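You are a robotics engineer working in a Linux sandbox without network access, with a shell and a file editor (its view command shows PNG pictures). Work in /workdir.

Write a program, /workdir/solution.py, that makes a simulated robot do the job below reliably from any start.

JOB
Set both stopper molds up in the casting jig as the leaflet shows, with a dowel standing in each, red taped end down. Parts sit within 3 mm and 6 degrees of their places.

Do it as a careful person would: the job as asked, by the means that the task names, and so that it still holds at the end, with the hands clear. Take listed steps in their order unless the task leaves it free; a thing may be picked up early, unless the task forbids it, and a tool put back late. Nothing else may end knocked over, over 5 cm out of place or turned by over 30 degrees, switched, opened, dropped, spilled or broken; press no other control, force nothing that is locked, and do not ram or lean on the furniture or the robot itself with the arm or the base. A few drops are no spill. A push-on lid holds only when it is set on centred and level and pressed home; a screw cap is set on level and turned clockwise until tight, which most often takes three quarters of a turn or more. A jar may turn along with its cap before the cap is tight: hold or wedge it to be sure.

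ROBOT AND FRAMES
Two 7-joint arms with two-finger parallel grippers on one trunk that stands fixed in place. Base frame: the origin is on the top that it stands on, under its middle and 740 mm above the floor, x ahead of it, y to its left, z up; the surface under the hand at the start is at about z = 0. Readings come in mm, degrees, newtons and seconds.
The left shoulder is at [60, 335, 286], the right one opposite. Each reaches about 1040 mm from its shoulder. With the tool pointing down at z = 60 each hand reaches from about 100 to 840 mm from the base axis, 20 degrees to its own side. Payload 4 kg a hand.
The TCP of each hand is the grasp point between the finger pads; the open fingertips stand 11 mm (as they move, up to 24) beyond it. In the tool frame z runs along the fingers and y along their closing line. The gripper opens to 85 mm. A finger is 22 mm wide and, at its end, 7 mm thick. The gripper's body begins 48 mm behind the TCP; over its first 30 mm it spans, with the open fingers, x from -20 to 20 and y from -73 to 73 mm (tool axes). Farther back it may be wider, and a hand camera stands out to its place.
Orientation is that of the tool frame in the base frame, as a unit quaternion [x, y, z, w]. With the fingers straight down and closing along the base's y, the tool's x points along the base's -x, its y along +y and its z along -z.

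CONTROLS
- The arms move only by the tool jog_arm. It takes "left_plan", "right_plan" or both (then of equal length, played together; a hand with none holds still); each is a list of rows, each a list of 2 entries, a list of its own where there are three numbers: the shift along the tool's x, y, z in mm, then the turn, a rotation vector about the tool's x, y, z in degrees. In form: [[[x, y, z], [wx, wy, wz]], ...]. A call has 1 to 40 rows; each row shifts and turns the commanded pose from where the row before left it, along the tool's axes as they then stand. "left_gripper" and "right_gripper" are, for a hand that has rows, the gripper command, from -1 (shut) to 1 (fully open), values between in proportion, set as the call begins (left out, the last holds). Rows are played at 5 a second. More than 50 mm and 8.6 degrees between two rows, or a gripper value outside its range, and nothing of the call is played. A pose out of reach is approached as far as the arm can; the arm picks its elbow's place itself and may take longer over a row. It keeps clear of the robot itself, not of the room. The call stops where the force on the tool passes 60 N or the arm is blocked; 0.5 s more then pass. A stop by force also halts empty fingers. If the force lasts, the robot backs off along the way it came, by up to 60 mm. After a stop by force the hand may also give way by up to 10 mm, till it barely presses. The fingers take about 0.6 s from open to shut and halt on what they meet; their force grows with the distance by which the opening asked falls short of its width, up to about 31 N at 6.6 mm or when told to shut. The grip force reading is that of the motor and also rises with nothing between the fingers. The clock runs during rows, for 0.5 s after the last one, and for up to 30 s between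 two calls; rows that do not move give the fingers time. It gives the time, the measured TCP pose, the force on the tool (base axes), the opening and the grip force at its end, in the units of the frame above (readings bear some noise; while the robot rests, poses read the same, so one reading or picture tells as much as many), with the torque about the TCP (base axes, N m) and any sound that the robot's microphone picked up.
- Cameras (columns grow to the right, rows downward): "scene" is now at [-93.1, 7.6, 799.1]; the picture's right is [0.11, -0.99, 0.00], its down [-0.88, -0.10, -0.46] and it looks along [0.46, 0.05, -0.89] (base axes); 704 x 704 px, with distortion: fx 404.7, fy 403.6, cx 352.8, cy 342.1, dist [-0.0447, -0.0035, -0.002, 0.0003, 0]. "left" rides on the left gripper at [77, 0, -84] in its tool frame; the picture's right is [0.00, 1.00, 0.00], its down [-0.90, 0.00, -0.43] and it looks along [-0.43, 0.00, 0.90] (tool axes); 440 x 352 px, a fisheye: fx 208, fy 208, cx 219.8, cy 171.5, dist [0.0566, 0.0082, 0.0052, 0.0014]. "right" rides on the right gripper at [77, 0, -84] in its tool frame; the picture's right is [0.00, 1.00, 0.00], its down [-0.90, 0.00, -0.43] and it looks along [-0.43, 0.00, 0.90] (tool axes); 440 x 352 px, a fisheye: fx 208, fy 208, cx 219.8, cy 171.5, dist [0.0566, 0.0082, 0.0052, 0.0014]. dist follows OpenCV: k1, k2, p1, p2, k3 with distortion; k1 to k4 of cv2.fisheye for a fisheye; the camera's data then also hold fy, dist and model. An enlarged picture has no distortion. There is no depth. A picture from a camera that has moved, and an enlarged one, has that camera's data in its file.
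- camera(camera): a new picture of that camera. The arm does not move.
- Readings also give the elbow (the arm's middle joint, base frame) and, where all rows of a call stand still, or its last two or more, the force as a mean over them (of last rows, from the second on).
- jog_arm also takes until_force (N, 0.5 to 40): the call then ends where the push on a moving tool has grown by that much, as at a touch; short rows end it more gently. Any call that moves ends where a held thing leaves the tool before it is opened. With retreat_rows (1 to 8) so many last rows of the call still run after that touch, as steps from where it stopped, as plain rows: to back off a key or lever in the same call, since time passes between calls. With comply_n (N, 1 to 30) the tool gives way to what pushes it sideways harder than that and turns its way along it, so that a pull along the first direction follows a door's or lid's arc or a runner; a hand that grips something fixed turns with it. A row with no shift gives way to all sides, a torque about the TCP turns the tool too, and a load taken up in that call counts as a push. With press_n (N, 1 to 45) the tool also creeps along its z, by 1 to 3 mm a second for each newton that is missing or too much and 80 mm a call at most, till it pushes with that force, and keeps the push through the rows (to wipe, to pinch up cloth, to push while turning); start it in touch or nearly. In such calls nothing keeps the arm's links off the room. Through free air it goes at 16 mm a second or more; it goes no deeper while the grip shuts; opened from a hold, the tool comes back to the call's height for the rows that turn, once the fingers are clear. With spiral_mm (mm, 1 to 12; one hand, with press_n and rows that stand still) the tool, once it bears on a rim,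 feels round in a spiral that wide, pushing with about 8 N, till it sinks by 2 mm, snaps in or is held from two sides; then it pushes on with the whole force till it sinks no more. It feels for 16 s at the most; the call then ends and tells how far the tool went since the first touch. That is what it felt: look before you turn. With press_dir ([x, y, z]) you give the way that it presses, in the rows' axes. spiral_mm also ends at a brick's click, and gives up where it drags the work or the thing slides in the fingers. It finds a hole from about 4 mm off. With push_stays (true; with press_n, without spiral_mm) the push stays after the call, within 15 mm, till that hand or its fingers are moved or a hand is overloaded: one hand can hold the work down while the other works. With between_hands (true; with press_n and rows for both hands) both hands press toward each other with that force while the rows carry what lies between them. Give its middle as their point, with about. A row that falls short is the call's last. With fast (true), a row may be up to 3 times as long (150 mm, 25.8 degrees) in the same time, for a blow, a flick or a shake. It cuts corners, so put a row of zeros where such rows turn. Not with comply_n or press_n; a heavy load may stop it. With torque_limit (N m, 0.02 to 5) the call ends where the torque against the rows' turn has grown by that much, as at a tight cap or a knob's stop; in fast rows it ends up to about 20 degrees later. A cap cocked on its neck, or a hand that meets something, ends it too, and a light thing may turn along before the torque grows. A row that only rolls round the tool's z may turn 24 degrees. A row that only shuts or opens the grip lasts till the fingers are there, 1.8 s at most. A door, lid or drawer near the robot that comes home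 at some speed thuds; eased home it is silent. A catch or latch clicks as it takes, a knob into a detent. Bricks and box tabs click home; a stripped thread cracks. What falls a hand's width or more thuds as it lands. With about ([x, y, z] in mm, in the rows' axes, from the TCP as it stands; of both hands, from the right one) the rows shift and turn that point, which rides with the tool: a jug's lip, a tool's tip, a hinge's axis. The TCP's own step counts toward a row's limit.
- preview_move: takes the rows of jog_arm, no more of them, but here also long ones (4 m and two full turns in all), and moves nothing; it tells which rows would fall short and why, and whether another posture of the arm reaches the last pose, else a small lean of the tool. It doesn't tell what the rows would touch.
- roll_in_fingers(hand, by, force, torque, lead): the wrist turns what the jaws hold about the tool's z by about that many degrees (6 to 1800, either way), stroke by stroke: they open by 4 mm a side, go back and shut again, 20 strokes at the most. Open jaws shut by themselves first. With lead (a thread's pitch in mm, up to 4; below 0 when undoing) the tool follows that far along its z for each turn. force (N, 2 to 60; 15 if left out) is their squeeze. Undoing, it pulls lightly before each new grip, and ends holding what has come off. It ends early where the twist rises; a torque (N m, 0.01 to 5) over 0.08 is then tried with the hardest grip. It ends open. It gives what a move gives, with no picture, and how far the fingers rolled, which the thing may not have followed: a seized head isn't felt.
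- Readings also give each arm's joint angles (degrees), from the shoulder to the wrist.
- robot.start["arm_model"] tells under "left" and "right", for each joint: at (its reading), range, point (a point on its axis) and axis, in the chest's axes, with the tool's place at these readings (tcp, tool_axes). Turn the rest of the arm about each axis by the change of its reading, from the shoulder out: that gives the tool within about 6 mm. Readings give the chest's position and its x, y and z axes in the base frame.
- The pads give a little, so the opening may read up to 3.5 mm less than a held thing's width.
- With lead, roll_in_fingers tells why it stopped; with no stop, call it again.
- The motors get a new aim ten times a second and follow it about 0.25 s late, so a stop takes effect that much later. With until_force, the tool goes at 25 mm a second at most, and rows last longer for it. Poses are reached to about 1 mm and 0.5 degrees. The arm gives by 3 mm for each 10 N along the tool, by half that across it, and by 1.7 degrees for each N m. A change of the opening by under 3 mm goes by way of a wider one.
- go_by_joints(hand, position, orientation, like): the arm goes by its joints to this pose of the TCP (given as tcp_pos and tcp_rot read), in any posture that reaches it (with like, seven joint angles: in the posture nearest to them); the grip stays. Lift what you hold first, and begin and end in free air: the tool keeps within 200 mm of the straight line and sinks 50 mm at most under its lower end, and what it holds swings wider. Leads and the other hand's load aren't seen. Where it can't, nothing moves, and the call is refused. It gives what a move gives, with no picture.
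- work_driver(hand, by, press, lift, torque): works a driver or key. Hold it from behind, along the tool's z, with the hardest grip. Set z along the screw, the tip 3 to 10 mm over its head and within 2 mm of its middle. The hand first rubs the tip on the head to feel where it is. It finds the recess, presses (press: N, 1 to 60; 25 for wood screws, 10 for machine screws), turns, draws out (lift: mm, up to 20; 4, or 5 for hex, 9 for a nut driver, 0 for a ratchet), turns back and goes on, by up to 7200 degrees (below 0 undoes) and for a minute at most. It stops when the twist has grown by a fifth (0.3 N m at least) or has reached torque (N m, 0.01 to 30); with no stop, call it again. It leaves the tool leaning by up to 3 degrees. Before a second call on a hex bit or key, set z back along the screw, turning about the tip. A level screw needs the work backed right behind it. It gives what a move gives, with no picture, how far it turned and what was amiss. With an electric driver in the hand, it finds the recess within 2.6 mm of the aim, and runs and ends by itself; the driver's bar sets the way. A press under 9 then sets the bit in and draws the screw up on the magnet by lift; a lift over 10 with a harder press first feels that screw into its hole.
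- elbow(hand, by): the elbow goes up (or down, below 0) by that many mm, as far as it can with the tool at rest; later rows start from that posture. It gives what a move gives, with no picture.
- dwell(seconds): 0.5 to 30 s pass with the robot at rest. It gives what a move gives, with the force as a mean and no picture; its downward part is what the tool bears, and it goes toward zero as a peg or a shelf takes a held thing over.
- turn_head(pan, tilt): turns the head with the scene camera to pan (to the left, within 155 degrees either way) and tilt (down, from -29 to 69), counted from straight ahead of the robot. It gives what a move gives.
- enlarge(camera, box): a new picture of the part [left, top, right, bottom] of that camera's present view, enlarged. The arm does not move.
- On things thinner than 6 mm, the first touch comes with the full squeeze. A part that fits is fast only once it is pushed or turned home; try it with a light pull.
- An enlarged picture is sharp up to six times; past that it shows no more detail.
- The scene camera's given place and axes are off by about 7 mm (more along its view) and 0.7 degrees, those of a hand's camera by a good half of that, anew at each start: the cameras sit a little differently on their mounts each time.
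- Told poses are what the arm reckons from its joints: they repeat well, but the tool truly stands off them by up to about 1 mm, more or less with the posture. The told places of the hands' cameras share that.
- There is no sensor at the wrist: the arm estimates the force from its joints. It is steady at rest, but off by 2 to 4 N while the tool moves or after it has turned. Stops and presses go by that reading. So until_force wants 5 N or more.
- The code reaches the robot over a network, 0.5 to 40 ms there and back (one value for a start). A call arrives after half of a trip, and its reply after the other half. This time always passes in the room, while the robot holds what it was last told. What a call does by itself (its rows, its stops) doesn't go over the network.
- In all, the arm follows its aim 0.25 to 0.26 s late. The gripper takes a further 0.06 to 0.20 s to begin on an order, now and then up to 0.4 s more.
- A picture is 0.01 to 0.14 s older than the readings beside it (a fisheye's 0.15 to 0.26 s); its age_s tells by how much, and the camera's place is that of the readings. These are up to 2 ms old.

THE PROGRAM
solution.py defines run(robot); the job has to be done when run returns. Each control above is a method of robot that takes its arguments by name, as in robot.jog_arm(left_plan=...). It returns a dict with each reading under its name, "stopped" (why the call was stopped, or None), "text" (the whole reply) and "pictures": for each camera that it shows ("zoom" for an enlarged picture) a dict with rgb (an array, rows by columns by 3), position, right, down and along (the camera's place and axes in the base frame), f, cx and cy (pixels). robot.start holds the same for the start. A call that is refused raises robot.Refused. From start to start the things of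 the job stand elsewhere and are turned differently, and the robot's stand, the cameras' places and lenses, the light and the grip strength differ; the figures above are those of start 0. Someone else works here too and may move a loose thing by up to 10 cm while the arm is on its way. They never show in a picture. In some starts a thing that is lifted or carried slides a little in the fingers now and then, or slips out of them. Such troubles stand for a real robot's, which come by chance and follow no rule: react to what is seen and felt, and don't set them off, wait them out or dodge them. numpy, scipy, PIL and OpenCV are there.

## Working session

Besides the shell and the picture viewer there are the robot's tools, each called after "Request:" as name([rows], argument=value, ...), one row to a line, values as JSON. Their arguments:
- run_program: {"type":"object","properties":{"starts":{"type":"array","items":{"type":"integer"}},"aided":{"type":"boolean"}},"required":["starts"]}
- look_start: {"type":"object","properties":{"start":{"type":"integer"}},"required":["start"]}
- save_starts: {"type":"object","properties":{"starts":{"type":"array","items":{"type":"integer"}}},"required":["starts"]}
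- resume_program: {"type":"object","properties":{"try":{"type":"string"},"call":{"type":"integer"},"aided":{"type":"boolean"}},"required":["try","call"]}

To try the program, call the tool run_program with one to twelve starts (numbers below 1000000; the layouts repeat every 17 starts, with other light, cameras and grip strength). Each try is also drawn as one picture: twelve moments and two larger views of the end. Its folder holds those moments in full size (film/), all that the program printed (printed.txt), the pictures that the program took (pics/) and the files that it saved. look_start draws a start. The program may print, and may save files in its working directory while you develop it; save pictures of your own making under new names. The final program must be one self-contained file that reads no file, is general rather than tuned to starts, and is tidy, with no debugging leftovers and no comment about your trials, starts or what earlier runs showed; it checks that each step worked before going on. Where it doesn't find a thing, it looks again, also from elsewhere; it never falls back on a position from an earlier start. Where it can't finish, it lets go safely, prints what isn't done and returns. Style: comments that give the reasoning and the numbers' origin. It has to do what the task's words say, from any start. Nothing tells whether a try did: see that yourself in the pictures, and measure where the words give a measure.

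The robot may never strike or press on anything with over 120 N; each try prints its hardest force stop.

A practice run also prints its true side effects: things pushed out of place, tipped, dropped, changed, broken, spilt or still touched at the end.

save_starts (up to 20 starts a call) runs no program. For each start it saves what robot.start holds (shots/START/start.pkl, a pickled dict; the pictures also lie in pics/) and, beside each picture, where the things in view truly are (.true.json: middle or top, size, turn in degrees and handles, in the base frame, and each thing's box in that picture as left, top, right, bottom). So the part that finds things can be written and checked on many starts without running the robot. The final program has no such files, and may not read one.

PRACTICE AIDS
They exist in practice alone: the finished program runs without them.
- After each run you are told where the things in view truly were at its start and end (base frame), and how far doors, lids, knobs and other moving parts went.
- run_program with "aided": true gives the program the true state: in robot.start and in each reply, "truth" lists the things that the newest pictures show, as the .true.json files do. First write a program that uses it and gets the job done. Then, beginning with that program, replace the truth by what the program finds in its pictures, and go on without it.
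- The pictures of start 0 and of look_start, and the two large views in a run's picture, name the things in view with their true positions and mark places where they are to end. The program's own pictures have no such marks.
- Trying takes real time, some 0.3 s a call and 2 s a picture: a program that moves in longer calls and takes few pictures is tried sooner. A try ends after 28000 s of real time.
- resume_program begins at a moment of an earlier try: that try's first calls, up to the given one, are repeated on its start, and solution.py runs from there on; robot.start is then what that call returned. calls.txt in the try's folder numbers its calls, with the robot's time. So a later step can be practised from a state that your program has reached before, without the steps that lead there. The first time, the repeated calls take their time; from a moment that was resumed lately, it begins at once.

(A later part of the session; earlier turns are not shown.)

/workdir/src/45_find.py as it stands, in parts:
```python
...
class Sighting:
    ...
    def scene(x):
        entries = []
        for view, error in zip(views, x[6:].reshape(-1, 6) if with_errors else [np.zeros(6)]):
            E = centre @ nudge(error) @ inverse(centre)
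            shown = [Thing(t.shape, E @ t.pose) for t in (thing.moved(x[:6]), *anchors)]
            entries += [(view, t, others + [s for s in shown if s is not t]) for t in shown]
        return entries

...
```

```bash
cd /workdir && sed -n 1,300p src/80_job.py
```

```text
# ---------------------------------------------------------------------------
# The job.
# ---------------------------------------------------------------------------

TOUCH = 6.0     # N: the least push that the arm's estimate tells from its own noise
KNOCK = 15.0    # N: more than that estimate ever errs by, even in a fast move
SEATED = 2.5    # mm over its place: the rim of a pocket would hold a part 14 mm over it
TRIES = 20      # for one step: a fallen part may take a drag, two new holds and a search for each


class Job:
    """Does the steps with one arm at a time; the other waits out at its side."""

    def __init__(self, robot):
        self.robot, self.arms = robot, []
        self.arms += [Arm(robot, side, self.arms) for side in ("left", "right")]
        self.table = Table(self.arms)
        self.eyes = Eyes(robot, self.table)
        self.planner = Planner(self.table)
        self.arm = None             # the one arm that is out over the table
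        self.load = None            # what it holds, in its tool frame
        self.width = 0.0            # and how wide that is between the pads
        self.guard = {}             # options for moves through free air
        self.first_views = None     # the head's pictures from before anything was touched
        self.inspected = []         # (shape, spot) where a hand has looked since the last survey

    # ----- Moving about -----

    def held(self):
        return Thing(self.load.shape, self.arm.tcp @ self.load.pose)

    def hold(self):
        return Grasp(inverse(self.load.pose), self.width, 0)

    def check_load(self):
        # The opening may read up to 3.5 mm less than the width of what is held: 4.5 for a dowel.
        if self.load and self.arm.gap < 3.5:
            self.let_go(fall=self.held().points[:, 2].min())
            raise Trouble("the part left the fingers")

    def let_go(self, fall=0.0):
        """Opens the fingers.  The part, so much lower, counts as lost until it is seen again."""
        self.table.lose(self.held().moved([0, 0, -fall, 0, 0, 0]))
        self.load = None
        self.arm.grip(self.width + RELEASE)

    def move(self, poses, speed):
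        """A move that is meant to meet nothing."""
        stopped = self.arm.jog(poses, speed, **self.guard)
        self.check_load()
        if stopped:
            if "force" in stopped or norm(self.arm.read("contact_force")) > KNOCK:
                # Something stands about that the cameras missed: from now on all moves end at a light push.
                self.guard = {"until_force": KNOCK}
            raise Trouble(f"the arm was stopped ({stopped})")

    def feel(self, goal, speed=25.0):
        """A move that ends at a touch.  Gives whether it did."""
        stopped = self.arm.jog([goal], speed, until_force=TOUCH)
        self.check_load()
        return bool(stopped)

    def travel(self, goal):
        """Brings the hand to the goal through free air: at the rows' full speed, or two thirds with a load."""
        arm, speed = self.arm, 160.0 if self.load else 240.0
        arm.raise_elbow()
        routes = []
        for route in itertools.islice(self.planner.routes(arm, goal, self.load), 4):
            if arm.can_follow(route):
                return self.move(route, speed)
            routes.append(route)
        if not routes:
            raise Trouble("there is no clear way for the arm")
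        # On a long way the elbow may drift until a joint is at its end, so go it piece by piece.
        for waypoint in routes[0]:
            arm.raise_elbow()
            if not arm.can_follow([waypoint]):
                raise Trouble("the arm cannot follow its way")
            self.move([waypoint], speed)

    def park(self, arm):
        """Up above all that stands on the table, in from the wall, and to the rest in a known posture."""
        height = max(arm.rest[2, 3], arm.aim[2, 3])
        arm.jog([shift(z=height - arm.aim[2, 3]) @ arm.aim], 150)
        out = (arm.aim[:3, 3] - arm.linkage.shoulder)[:2]
        arm.jog([shift(*unit(out) * EASY_REACH - out, height - arm.aim[2, 3]) @ arm.aim], 150)
        if not arm.by_joints(arm.rest) and arm.jog(arm.swing(arm.aim, arm.rest)):
            raise Trouble(f"the {arm.side} arm does not get to its rest")

    def use(self, arm):
        """Takes the other arm out of the way."""
        if self.arm not in (None, arm):
            try:
                self.travel(self.arm.rest)
            except Trouble:
                self.park(self.arm)
        self.arm = arm

    def look_from(self, arm, vantage):
        """Brings an open hand there, ready for a picture.  Gives whether it could."""
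        self.use(arm)
        arm.opening = OPEN
        try:
            self.travel(vantage)
        except Trouble:
            return False
        arm.settle()
        return True

    # ----- Getting to know the table -----

    def prepare(self):
        """Finds the jig, calibrates all three cameras on it, and finds everything else."""
        table, eyes = self.table, self.eyes
        for arm in self.arms:
            self.park(arm)
        # At this tilt the head sees the table from the trunk's foot to the wall.
        for pan in (0, 20, -20):
            self.robot.turn_head(pan=pan, tilt=62)
            self.arms[0].settle()
            view = eyes.head.wide()
            eyes.find_leaflets(view)
            table.jig = next(iter(eyes.find_fixtures(view, JIG, 1)), None)
            if table.jig:
                break
        else:
            raise Impasse("the casting jig is not to be seen")
        # The jig is the same both ways round; its y is taken to point away from the robot.
        away = table.jig.pose[:3, 1] * np.sign(table.jig.pose[:3, 1] @ table.jig.middle)
        table.jig.pose = shift(*table.jig.middle[:2]) @ turn(z=heading(away) - 90)
        table.off_limits = [Thing(shape, table.jig.pose) for shape in SURROUNDINGS]
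        # The first hand corrects where the head saw the jig; the second only has to agree.
        for arm, doubt in zip(self.arms, (15, 1)):
            self.calibrate(arm, doubt)
        self.use(None)
        eyes.head.calibrate(list(filter(None, [eyes.see_jig(eyes.head)])), table.jig, doubt=0)
        # Only now does the head's camera tell true places.
        eyes.find_leaflets(view)
        table.rack = next(iter(eyes.find_fixtures(eyes.head.enlarge(eyes.kit_box), RACK, 1)), None)
        self.survey()
        self.search(PARTS)

    def calibrate(self, arm, doubt):
        """Views of the jig with the hand turned three ways tell its camera's error from the head's."""
        jig, sightings = self.table.jig, []
        for along, yaw in ((-50, 170), (0, 90), (50, 10), (0, 50), (0, 130)):
            # At this height the fingers pass over everything but the leaflets.
            over_jig = carry(jig.pose, [along * arm.outward, -15, 215])
            if self.look_from(arm, pointing_down(*over_jig, yaw * arm.outward)):
                sightings += filter(None, [self.eyes.see_jig(arm.camera)])
            for three in itertools.combinations(sightings, 3):
                found, misfit = arm.camera.calibrate(three, jig, doubt)
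                # The arm itself is true to about 1 mm.
                if misfit < 1.2:
                    jig.pose = found
                    return
                arm.camera.correction = np.eye(4)
        raise Impasse(f"the {arm.side} hand's views of the jig do not agree")

    def survey(self):
        """Checks on all parts: first on those that lie about, since they may hide some in the jig."""
        table, eyes = self.table, self.eyes
        self.take_stock()
        self.use(None)
        doubtful = []
        for part in table.placed.values():
            view = eyes.head.frame(part.points, 15)
            if shows_most(view, part, table.things(part), 0.3) and eyes.seems_gone([view], part):
                doubtful.append(part)
        for part in [t for t in doubtful if eyes.seems_gone(self.views_round(t.shape, t.middle), t)]:
            table.lose(part)
        if table.lost:
            self.take_stock()

    def take_stock(self):
        """Goes over the loose parts with the head's camera; a hand looks closer where that leaves one missing."""
        table, eyes = self.table, self.eyes
        self.use(None)
        views = [eyes.head.enlarge(eyes.kit_box), eyes.head.wide()]
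        eyes.review(views[0], table.loose)
        eyes.recover(views[0])
        for view in views:
            eyes.find_parts(view)
        table.clutter = Clutter(views[1], table.things())
        pairs = list(zip(views, self.first_views or [None, None]))
        self.first_views, self.inspected = self.first_views or views, []
        for shape in (shape for shape in PARTS if table.missing(shape) > 0):
            last_seen = [t.middle * [1, 1, 0] for t in table.lost if t.shape is shape]
            spots = [spot for view, earlier in pairs for spot in eyes.traces(view, shape, earlier)]
            spots.sort(key=lambda spot: norm(np.array(last_seen or [table.jig.middle]) - spot, axis=1).min())
            for spot in spots[:5] + last_seen:
                self.inspect(shape, spot)
        table.lost.clear()

    def search(self, shapes):
        """Goes over the table with the hands' cameras, first where the trunk hides it from the head."""
        # Each picture takes in 220 mm round its spot, so these twelve overlap.
        for spot in corners((90, 480, 290), (140, -140, -430, 430), [0]):
            missing = [shape for shape in shapes if self.table.missing(shape) > 0]
            if missing and any(self.look_from(*vantage) for vantage in itertools.islice(self.vantages(spot), 3)):
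                view = self.arm.camera.wide(arc(220, 0, *spot[:2]))
                self.eyes.find_parts(view)
                for shape in missing:
                    for trace in self.eyes.traces(view, shape)[:2]:
                        self.inspect(shape, trace)

    def vantages(self, spot):
        """(arm, pose) from which a hand's camera looks at the spot, those with the freest sight first."""
        table, around = self.table, arc(35, 15, *spot[:2])

        def quarters_hidden(vantage):
            return round(4 * hidden((vantage[1] @ HAND_CAMERA)[:3, 3], around, table.fixed, 0).mean())

        # From above, from beside, and at a slant; the fingertips stay higher than a standing dowel.
        stances = shift(10, 0, -235), shift(90, 0, -235), turn(y=-30) @ shift(z=-240)
        arms = sorted(self.arms, key=lambda arm: stretch(arm, spot) + 200 * (arm is not self.arm))
        found = [(arm, pointing_down(*spot[:2], 0, yaw * arm.outward) @ stance)
                 for arm in arms for stance in stances for yaw in (135, 45, 180, 90, 0, -135, -90, -45)]
        for arm, T in sorted(found, key=quarters_hidden):
            if table.reaches(arm, T) and table.room(hand(OPEN).cloud, [T]) > WELL_CLEAR:
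                yield arm, T

    def views_round(self, shape, spot):
        """Pictures of as much as the shape may cover round the spot: the head's, and two of a hand."""
        self.use(None)
        region = np.r_[arc(60 + shape.size.max() / 2, 0, *spot[:2]), arc(60, 130, *spot[:2])]
        views = [self.eyes.head.frame(region)]
        for arm, T in self.vantages(spot * [1, 1, 0]):
            # From 300 mm up, 110 mm between two views make 20 degrees: enough to tell heights.
            new_side = all(norm((T @ HAND_CAMERA - view.pose)[:3, 3]) > 110 for view in views)
            if len(views) < 3 and new_side and self.look_from(arm, T):
                views.append(arm.camera.frame(region))
        return views

    def inspect(self, shape, spot):
        """Looks for a missing part round the spot, unless that has just been done."""
        if self.table.missing(shape) > 0 and not any(s is shape and norm(p - spot) < 50 for s, p in self.inspected):
            self.inspected.append((shape, spot))
            views = self.views_round(shape, spot)
            if len(views) > 1:
                self.eyes.find_anyhow(views, shape, spot)

    def reconsider(self, part):
        """Looks at a part anew from several sides: in one picture, what leans may pass for lying flat."""
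        self.table.lose(part)
        self.inspected = []
        self.inspect(part.shape, part.middle)

    # ----- Handling one part -----

    def still_there(self, part, mm, degrees):
        """Whether the hand sees the part about where it is thought to be; its pose is brought up to date."""
        self.arm.settle()
        seen = self.eyes.look_at(self.arm, part)
        there = seen.good and near(seen.thing, part, mm, degrees)
        if there or seen.sure:
            part.pose = aligned(seen.thing, part)
        else:
            self.table.lose(part)
        return there

    def drag(self, plan):
        """Draws a part along under shut fingers, which grip it better than the table does."""
        arm, part, before = plan.arm, plan.part, plan.part.middle
        # It counts as a failure at once, so that one which moves nothing is not made over and over.
        self.planner.failures.append((arm, plan.touch))
        self.use(arm)
        arm.opening = 0
        self.travel(plan.touch @ shift(z=-Planner.LOOK))
        there = self.still_there(part, *UNMOVED)
        self.table.lose(part)
        touch = shift(*part.middle - before) @ plan.touch
        # The fingers have to meet something, and about where the part's top should be.
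        if there and (self.feel(touch) or self.feel(shift(z=-6) @ touch, 10)) and apart(touch, arm.tcp)[0] < 4:
            arm.jog([shift(*plan.way) @ arm.aim], 25, press_n=TOUCH, press_dir=(-arm.aim[2, :3]).tolist())
            arm.aim, part.pose = arm.tcp, shift(*plan.way) @ part.pose
        self.move([arm.aim @ shift(z=-Planner.LOOK * there)], 50)

    def pick(self, plan):
        """Takes the part up.  Someone may move things meanwhile, so it looks three times on the way."""
        arm, part, table = plan.arm, plan.part, self.table

        def grasp_pose(back=0.0):
            return part.pose @ plan.grasp.tool @ shift(z=-back)

        def as_expected(felt):
            if not felt:
                table.lose(part)
            return felt

        def reach_in():
            # Round a dowel that lies, the fingertips may brush the table at the very end.
            self.feel(grasp_pose())
            return as_expected(apart(grasp_pose(), arm.tcp)[0] < 4)

        def close_on_it():
            if apart(grasp_pose(), arm.tcp)[0] > 1.5:
                self.feel(grasp_pose(), 10)
            arm.grip(0)
            # The pads give by up to 3.5 mm.
```

```bash
cd /workdir && awk '$1>185 && $1<210 {printf "%s:%s:%s ", $1,$2,substr($4,1,4)}' runs/037_start112/calls.txt; echo; sed -n 300,529p src/80_job.py
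```

```text
186:306.3:prev 187:309.4:jog_ 188:310.4:dwel 189:310.5:enla 190:311.5:jog_ 191:312.5:dwel 192:312.5:enla 193:316.3:jog_ 194:317.4:dwel 195:317.4:enla 196:319.4:jog_ 197:321.2:jog_ 198:321.6:prev 199:327.8:jog_ 200:328.8:dwel 201:328.8:enla 202:328.8:enla 203:343.3:jog_ 204:344.4:dwel 205:344.4:enla 206:344.4:enla 207:359.2:elbo 208:359.5:prev 209:360.6:jog_ 
            # The pads give by up to 3.5 mm.
            return as_expected(plan.grasp.width - 4.5 < arm.gap < plan.grasp.width + 2)

        self.use(arm)
        arm.opening = plan.opening
        looks = [grasp_pose(back) for back in (Planner.HIGH, 105) if table.reaches(arm, grasp_pose(back))]
        before = grasp_pose(Planner.LOOK)
        self.travel(next((T for T in looks if table.room(hand(plan.opening).cloud, [T], part) > 5), before))
        arm.settle()
        view = arm.camera.wide(arc(200, 0, *part.middle[:2]))
        self.eyes.review(view, [t for t in table.loose if norm(t.middle - part.middle) < 220])
        self.eyes.find_parts(view)
        way = part in table.loose and self.planner.pick_up(arm, part, plan.grasp)
        if not way:
            raise Trouble("things are not where they were")
        _, arm.opening, lift = way
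        self.move([before], 100)
        # Between the fingers the part has to be where the same camera saw it a moment ago.
        if not (self.still_there(part, *UNMOVED) and reach_in() and self.still_there(part, 4, 5) and close_on_it()):
            arm.grip(way[1])
            self.move([before], 60)
            if part in table.lost:
                self.reconsider(part)
            raise Trouble("the part is not where the hand expected it")
        table.loose.remove(part)
        self.load, self.width = Thing(part.shape, inverse(arm.tcp) @ part.pose), plan.grasp.width
        self.move([shift(*lift) @ arm.aim], 40)

    def release(self):
        """Opens the fingers a little, and draws them back along their length."""
        self.let_go()
        self.move([self.arm.aim @ shift(z=-Planner.LOOK)], 50)

    def tool_for(self, place, height):
        """The tool's pose for the held part to be so high over the place."""
        return shift(z=height) @ place.pose @ inverse(self.load.pose)

    def height_over(self, place):
        return self.held().middle[2] - place.middle[2]

    def measure_load(self, place):
        """Looks how the part lies in the hand.  Gives by how much that differs from what was thought,
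        or None if it is not to be made out."""
        self.arm.settle()
        self.check_load()
        before = self.held()
        seen = self.eyes.in_hand(self.arm, before, place)
        if not seen.likely:
            return None
        self.load.pose = inverse(self.arm.tcp) @ seen.thing.pose
        log('hold changed', difference(self.load.pose @ inverse(before.pose) @ self.arm.tcp, np.eye(4)))
        return norm(seen.thing.points - before.points, axis=1).max()

    def steer(self, place):
        """Brings the held part over its place.  The arm sticks and slips by about half a millimetre,
        but its readings tell where it really is."""
        for _ in range(6):
            error = difference(place.pose, self.held().pose)
            # The tightest fit, an upright in its slot, has 0.5 mm on each side.
            if np.abs(error[:2]).max() < 0.3:
                break
            self.feel(shift(*0.7 * error[:2]) @ self.arm.aim, 10)
        log('steered', _, error)

    def lower(self, place, height, speed):
        """Lowers the held part to that height over its place.  Gives whether it touched on the way."""
        return self.feel(shift(z=height - self.height_over(place)) @ self.arm.aim, speed)

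    def work_in(self, place):
        """Feels round for the opening with a part that has caught on an edge, as far as a measurement errs."""
        arm = self.arm
        arm.jog([arm.aim], press_n=10, spiral_mm=2.5, press_dir=(-arm.aim[2, :3]).tolist())
        arm.aim = arm.tcp
        self.check_load()
        log('spiral', difference(place.pose, self.held().pose))
        self.lower(place, -4, 10)

    def insert(self, step, place):
        """Brings the held part down into its place, and lets go once it sits on the floor there."""
        arm, table = self.arm, self.table
        # High enough for a part that has slid down by 20 mm, or tipped by 8 degrees, on the way.
        hover = step.clear + 25 + 0.07 * step.shape.size[0]
        # Later tries begin a little aside, where the part shows against another background.
        for aside in (0, 0, -20, 20, 0):
            self.travel(shift(*aside * table.jig.pose[:2, 1]) @ self.tool_for(place, hover))
            slid = self.measure_load(place)
            if table.room(hand(round(self.width)).cloud, [self.tool_for(place, 0)]) < -0.5:
                raise Trouble("the part has slid so that the fingers would be in the way")
            # After a large slide the part is first set straight, and then measured again.
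            if slid is None or slid > 8 or self.feel(self.tool_for(place, step.clear + 5)):
                continue
            if (self.measure_load(place) or 0) > 3:
                continue
            self.steer(place)
            if step.clear > step.entry and not self.lower(place, step.entry + 3, 15):
                self.steer(place)
            # The arm gives by 2 mm before it feels the floor, so the aim lies twice that below it.
            self.lower(place, -4, 10 if step.entry < 50 else 20)
            if self.height_over(place) > SEATED:
                self.measure_load(place)
                error = difference(place.pose, self.held().pose)
                if self.height_over(place) > SEATED and norm(error[:2]) < 3.5 and norm(error[3:5]) < 8:
                    self.work_in(place)
            if self.height_over(place) < SEATED:
                if step.snug:
                    self.feel(shift(*step.snug * table.jig.pose[:2, 1], 0.5) @ arm.aim, 5)
                self.release()
                arm.settle()
                return self.eyes.in_place(arm, place)
            self.move([shift(z=step.clear + 10 - self.height_over(place)) @ arm.aim], 40)
        raise Trouble("the part does not go in")

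    def set_down(self, goal):
        """Puts the held part on the table; by touch alone, if it cannot be made out."""
        place = Thing(self.load.shape, goal)
        self.travel(self.tool_for(place, 40))
        self.measure_load(place)
        self.feel(self.tool_for(place, 10))
        self.lower(place, -15, 10)
        self.release()

    def put_aside(self):
        """Empties the hand: on bare table if it can, else on whatever lies below it."""
        part, planner = self.held(), self.planner
        rests = [rest @ s for rest in part.shape.rests for s in part.shape.symmetries]
        handiest = min(rests, key=lambda rest: lean(rest @ self.hold().tool))
        as_held = shift(*-part.middle[:2], -part.points[:, 2].min()) @ part.pose
        spots = planner.open_spots(part)
        goals = [goal for rest in (handiest, as_held) for goal in planner.free_places(part, spots, [rest])
                 if planner.put_down(self.arm, part, self.hold(), goal, WELL_CLEAR) is not None]
        for goal in goals[::3][:4]:
            with contextlib.suppress(Trouble):
                if self.load:
                    self.set_down(goal)
        if self.load:
            self.feel(shift(z=-self.held().points[:, 2].min() - 5) @ self.arm.aim)
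            self.release()

    # ----- The steps -----

    def in_question(self, step):
        """The loose parts for that step; but what has fallen on its place has to be the first to go."""
        loose, place = self.table.loose, self.table.place(step).pose
        way_in = np.vstack([carry(shift(z=z) @ place, step.shape.cloud) for z in np.linspace(0, step.clear, 3)])
        return [t for t in loose if clearance(way_in, [t]) < 0] or [t for t in loose if t.shape is step.shape]

    def choose(self, step):
        """A plan that brings a part straight to its place, or else one that leaves it handier; or None."""
        planner, shape, parts = self.planner, step.shape, self.in_question(step)
        goals = [self.table.place(step).pose @ s for s in shape.symmetries]
        plans = list(filter(None, (planner.plan(t, goals, step.clear, self.arm) for t in parts if t.shape is shape)))
        if plans:
            # Beside a rear half the fingers have less room, so the awkward halves go in first.
            fair = [plan for plan in plans if plan.cost < 12 and step.snug]
            return max(fair, key=lambda p: p.cost) if fair else min(plans, key=lambda p: p.cost)
        for part in parts:
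            spots = planner.open_spots(part)
            for rests in ways_to_right(part):
                plan = planner.plan(part, planner.free_places(part, spots, rests), WELL_CLEAR, self.arm)
                if plan:
                    return plan
        return next(filter(None, map(planner.drag, parts)), None)

    def attempt(self, step):
        """Moves one part toward that step; if there is no way to, only after a thorough new look."""
        plan = self.choose(step)
        if not plan:
            self.survey()
            for part in self.in_question(step):
                self.reconsider(part)
            self.search([step.shape])
            if step is not next(iter(self.table.to_do()), None):
                return
            self.planner.failures.clear()
            plan = self.choose(step)
        if not plan:
            seen = any(t.shape is step.shape for t in self.table.loose)
            raise Impasse(f"no {step.shape.name} {'can be taken hold of' if seen else 'is to be seen'}")
        if isinstance(plan, Drag):
            return self.drag(plan)
        goal = Thing(plan.part.shape, plan.goal)
        try:
            self.pick(plan)
            if near(goal, self.table.place(step), 1, 1):
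                self.insert(step, goal)
            else:
                self.set_down(plan.goal)
        except Trouble:
            self.planner.failures += [(plan.arm, end) for end in plan.ends]
            raise

    def work(self):
        """Goes through the leaflet's steps, always at the first one whose part is not seen at its place."""
        table, tries = self.table, collections.Counter()
        while table.to_do():
            step = table.to_do()[0]
            tries[step] += 1
            if tries[step] > TRIES:
                raise Impasse(f"the {step.name} could not be set")
            try:
                if self.load:
                    self.put_aside()
                elif not table.lost:
                    self.attempt(step)
                if table.lost or not table.to_do():
                    self.survey()
            except (Trouble, self.robot.Refused) as trouble:
                print(f"{step.name}: {trouble}")

    def clear_hands(self):
        """Sets down whatever is still held, and takes the arm away from the table."""
        with contextlib.suppress(Trouble, self.robot.Refused):
            if self.load:
                self.put_aside()
        with contextlib.suppress(Trouble, self.robot.Refused):
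            self.use(None)


def run(robot):
    job = Job(robot)
    try:
        job.prepare()
        job.work()
    except Exception as reason:
        # Whatever has stopped the job, the hands still have to be emptied and cleared.
        print(f"Stopping: {reason}.")
        log(_tb.format_exc())
    job.clear_hands()
    left = [step.name for step in job.table.to_do()]
    print(f"Not done: {', '.join(left)}." if left else "All ten parts are seen at their places.")
```

```bash
cd /workdir && cat > solution.py <<'E'
def run(robot):
    s = robot.start
    print(s["text"][:1500])
    robot.camera(camera="scene")
    robot.turn_head(pan=-70, tilt=45)
    robot.camera(camera="scene")
    robot.camera(camera="left")
E
```

```text
(no output)
```

Request:
resume_program(try="037_start112", call=277)

```text
start 112: the program ran to its end; ended at 510 s after 4 calls; force stops 0; side effects: jig half4 is still touched; picture: runs/038_start112/film.png
truly, at the start (base frame, mm): mold half middle [212.0, 358.0, 23.0], turned 47.0 degrees; mold half middle [251.0, 269.0, 23.0], turned -120.0 degrees; mold half middle [399.0, 117.0, 23.0], turned 85.0 degrees; mold half middle [75.0, 82.0, 23.0], turned 3.0 degrees; mold collar middle [391.0, 267.0, 10.0], turned -178.0 degrees; upright middle [440.0, -64.0, 62.0], turned 159.0 degrees; taped dowel middle [350.0, -235.0, 89.0], turned -90.0 degrees; upright middle [147.0, 4.0, 62.0], turned 70.0 degrees; taped dowel middle [350.0, -315.0, 89.0], turned -90.0 degrees; bridge bar middle [238.0, -51.0, 10.0], turned -91.0 degrees; leaflet middle [608.0, 12.0, 133.0], turned -90.0 degrees; brass post middle [392.0, -440.0, 93.0], turned -90.0 degrees; long stem middle [392.0, -480.0, 55.0], turned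 -90.0 degrees; short stem middle [348.0, -460.0, 35.0], turned -90.0 degrees
truly, at the end (base frame, mm): mold half middle [323.0, 28.0, 33.0], turned -90.0 degrees; mold half middle [346.0, -68.0, 33.0], turned 90.0 degrees; mold half middle [345.0, 28.0, 33.0], turned 90.0 degrees; mold half middle [215.0, 182.0, 84.0], turned -144.0 degrees; mold collar middle [391.0, 267.0, 10.0], turned -178.0 degrees; upright middle [440.0, -64.0, 62.0], turned 159.0 degrees; taped dowel middle [350.0, -235.0, 89.0], turned -90.0 degrees; upright middle [155.0, -92.0, 15.0], turned -112.0 degrees; taped dowel middle [350.0, -315.0, 89.0], turned -91.0 degrees; bridge bar middle [238.0, -51.0, 10.0], turned -91.0 degrees; thumb nut middle [363.0, 1032.0, 131.0], turned -90.0 degrees; leaflet middle [608.0, 12.0, 133.0], turned -90.0 degrees; lantern roof middle [415.0, 980.0, 138.0], turned -90.0 degrees; red scrap tray middle [330.0, 730.0, 13.0], turned -90.0 degrees; thumb nut middle [467.0, 928.0, 131.0], turned -90.0 degrees; lantern frame middle [415.0, 980.0, 107.0], turned -90.0 degrees
time_s: 508.0
left_tcp_pos: [151.1, 790.1, 380.3]
left_tcp_rot: [0.966, -0.258, 0.001, 0.0]
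left_contact_force: [0.2, -2.7, -1.2]
left_ft_torque: [0.25, 0.06, 0.02]
left_finger_gap: 60.1
left_grasp_force: 0.0
left_joint angles: [-64.0, 22.1, 24.7, 66.7, -9.1, 93.0, 116.5]
left_elbow: [125.1, 476.9, 675.0]
right_tcp_pos: [225.7, 172.3, 101.9]
right_tcp_rot: [0.434, 0.767, 0.146, -0.449]
right_contact_force: [-0.8, 1.4, 0.3]
right_ft_torque: [0.13, 0.0, -0.08]
right_finger_gap: 50.0
right_grasp_force: 37.4
right_joint angles: [2.7, 94.7, -90.7, 102.1, 60.5, 43.8, 30.6]
right_elbow: [480.1, -322.0, 256.8]
right joints allow a turn about the tool's z of: [310.0, -150.0]
the right upper arm leant on something, up to 60 N
chest position: [0.1, 0.1, 285.9]
chest axes: [[1.0, 0.0, 0.0], [0.0, 1.0, 0.0], [0.0, 0.0, 1.0]]
head pan, tilt: [0.0, 61.9]
hardest press of base, trunk or arm so far: 58 N
stops so far: 1
stopped in row 37 (right hand): the arm was blocked (upper arm on something outside); the commanded pose is now the measured one
```

```bash
cd /workdir && ls runs/038_start112/pics; python - <<'E'
import cv2,glob,numpy as np
p=sorted(glob.glob('runs/038_start112/pics/*scene.png'))
cv2.imwrite('/tmp/a.png',np.hstack([cv2.imread(f) for f in (p[0],p[-1])]))
E
grep -l "leant" runs/*/*.log runs/*/*.txt 2>/dev/null | head -20; cat exp/log.py
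```

```text
317_scene.json
317_scene.png
319_scene.json
319_scene.png
320_left.json
320_left.png
runs/026_start3/calls.log
runs/035_start10/calls.log
runs/038_start112/printed.txt


# ---- development logging (not part of the final program) ----
import time as _time, traceback as _tb, pickle as _pickle
_LOG = open('log.txt', 'w'); _CLOCK = [0.0, 0]; _TRUTH = {}
def _fmt(a):
    if isinstance(a, Thing): return f"<{a.shape.name} {_fmt(a.middle)} yaw {heading(a.pose[:3,0]):.1f} up {_fmt(a.pose[2,:3])}>"
    if isinstance(a, Sighting): return f"{_fmt(a.thing)} q{a.quality:.2f} f{a.filled:.2f} e{a.evidence:.0f}{'?' * int(a.mistakable)}"
    if isinstance(a, Plan): T=a.part.pose@a.grasp.tool; return f"Plan({a.arm.side} {_fmt(a.part)} tcp {_fmt(T[:3,3])} lean {lean(T):.0f}/{lean(a.goal@a.grasp.tool):.0f} cam {heading(T[:3,0]):.0f}/{heading((a.goal@a.grasp.tool)[:3,0]):.0f} w {a.grasp.width:.0f} gc {a.grasp.cost:.1f} open {a.opening} cost {a.cost:.1f})"
    if isinstance(a, Drag): return f'Drag({a.arm.side} {_fmt(a.part)} {_fmt(a.touch)} {_fmt(a.way)})'
    if isinstance(a, (Shape, Step)): return a.name
    if isinstance(a, Arm): return a.side
    if isinstance(a, View): return f"pic{a.number}"
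    if isinstance(a, Camera): return a.name
    if isinstance(a, np.ndarray) and a.shape == (4, 4): return f"T({_fmt(a[:3,3])} cam {heading(a[:3,0]):.0f} lean {lean(a):.0f})"
    if isinstance(a, np.ndarray) and a.ndim > 1: return f"arr{a.shape}"
    if isinstance(a, (np.ndarray, list, tuple)): return '[' + ' '.join(map(_fmt, a)) + ']'
    if isinstance(a, (float, np.floating)): return f"{a:.2f}".rstrip('0').rstrip('.') if abs(a) < 20 else f"{a:.1f}"
    return str(a)
def log(*a): print(f"{_CLOCK[0]:.0f}s #{_CLOCK[1]}", *map(_fmt, a), file=_LOG, flush=True)
def _trace(cls, name, args=True):
    f = getattr(cls, name, None)
    if f is None: return
    def g(self, *a, **k):
        t = _time.process_time()
        if args == 'enter': log('>', name, *a)
        try: r = f(self, *a, **k)
        except Trouble as e: log('!', name, repr(e)); raise
        if name == 'find' and a[2] == 0: return r
        if args != 'enter' or r is not None: log(name, *(a if args is True else ()), '->', r, f"({_time.process_time()-t:.1f})")
        return r
    setattr(cls, name, g)
for _n in ('find_fixtures',): _trace(Eyes, _n)
for _n in ('look_at', 'in_hand'): _trace(Eyes, _n, False)
for _n in ( 'survey', 'calibrate', 'travel', 'set_down', 'attempt', 'inspect', 'search', 'put_aside', 'park'): _trace(Job, _n, 'enter')
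_trace(Job, 'choose', False)
_cal = Camera.calibrate
def _cal2(self, s, jig, doubt):
    r = _cal(self, s, jig, doubt); log('calibrated', self.name, difference(self.correction, np.eye(4)), r[0][:3, 3], heading(r[0][:3, 0]), 'misfit', r[1]); return r
Camera.calibrate = _cal2
_enl = Camera.enlarge; _JOB = []
def _enl2(self, box):
    v = _enl(self, box); v.number = _CLOCK[1]; job = _JOB[0]
    things = [(t.shape.name, t.pose) for t in job.table.things() + ([job.held()] if job.load else [])]
    _pickle.dump(dict(rgb=cv2.imencode('.png', v.rgb.astype(np.uint8))[1], f=v.f, cx=v.centre[0], cy=v.centre[1], told=v.told, correction=self.correction, grey=self.grey, name=self.name,
                      things=things, hands=[(a.gap, a.tcp) for a in job.arms]), open(f'v{v.number}.pkl', 'wb'))
    return v
Camera.enlarge = _enl2
_init = Job.__init__
def _init2(self, robot): _init(self, robot); _JOB.append(self)
Job.__init__ = _init2
class _Spy:
    def __init__(s, r): s._r = r; s.start = r.start; s.Refused = r.Refused
    def __getattr__(s, n):
        def f(**k):
            try: r = getattr(s._r, n)(**k)
            except s.Refused as e: log('REFUSED', n, str(e)[:200]); raise
            _CLOCK[0] = r.get('time_s', _CLOCK[0]); _CLOCK[1] += 1
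            with open('calls.log', 'a') as o: print(_CLOCK[1], n, {a: (len(b) if 'plan' in a else b) for a, b in k.items()}, r['text'].replace('\n', ' | '), file=o)
            if n == 'preview_move' and 'fall short' in r['text']: log('preview', r['text'][:250].replace('\n', ' '))
            if r.get('stopped') and 'until_force' not in k: log('STOPPED', r['stopped'])
            for key in r:
                if 'sound' in key or 'heard' in key: log('SOUND', r[key])
            if r.get('truth'):
                with open('truth.log', 'a') as o: print(_CLOCK[1], _CLOCK[0], [(t['name'], t['centre'], t['yaw'], t['tilt']) for t in (r['truth']['things'] if isinstance(r['truth'], dict) else r['truth']) if 'centre' in t], file=o)
            return r
        return f
_run = run
def run(robot):
    try: _run(_Spy(robot))
    except Exception: log(_tb.format_exc()); print('EXC', _tb.format_exc()[-300:])
    log('end', _time.process_time())
_low = Job.lower
def _low2(self, place, height, speed):
    r = _low(self, place, height, speed); log('lowered', height, r, difference(place.pose, self.held().pose)); return r
Job.lower = _low2
```

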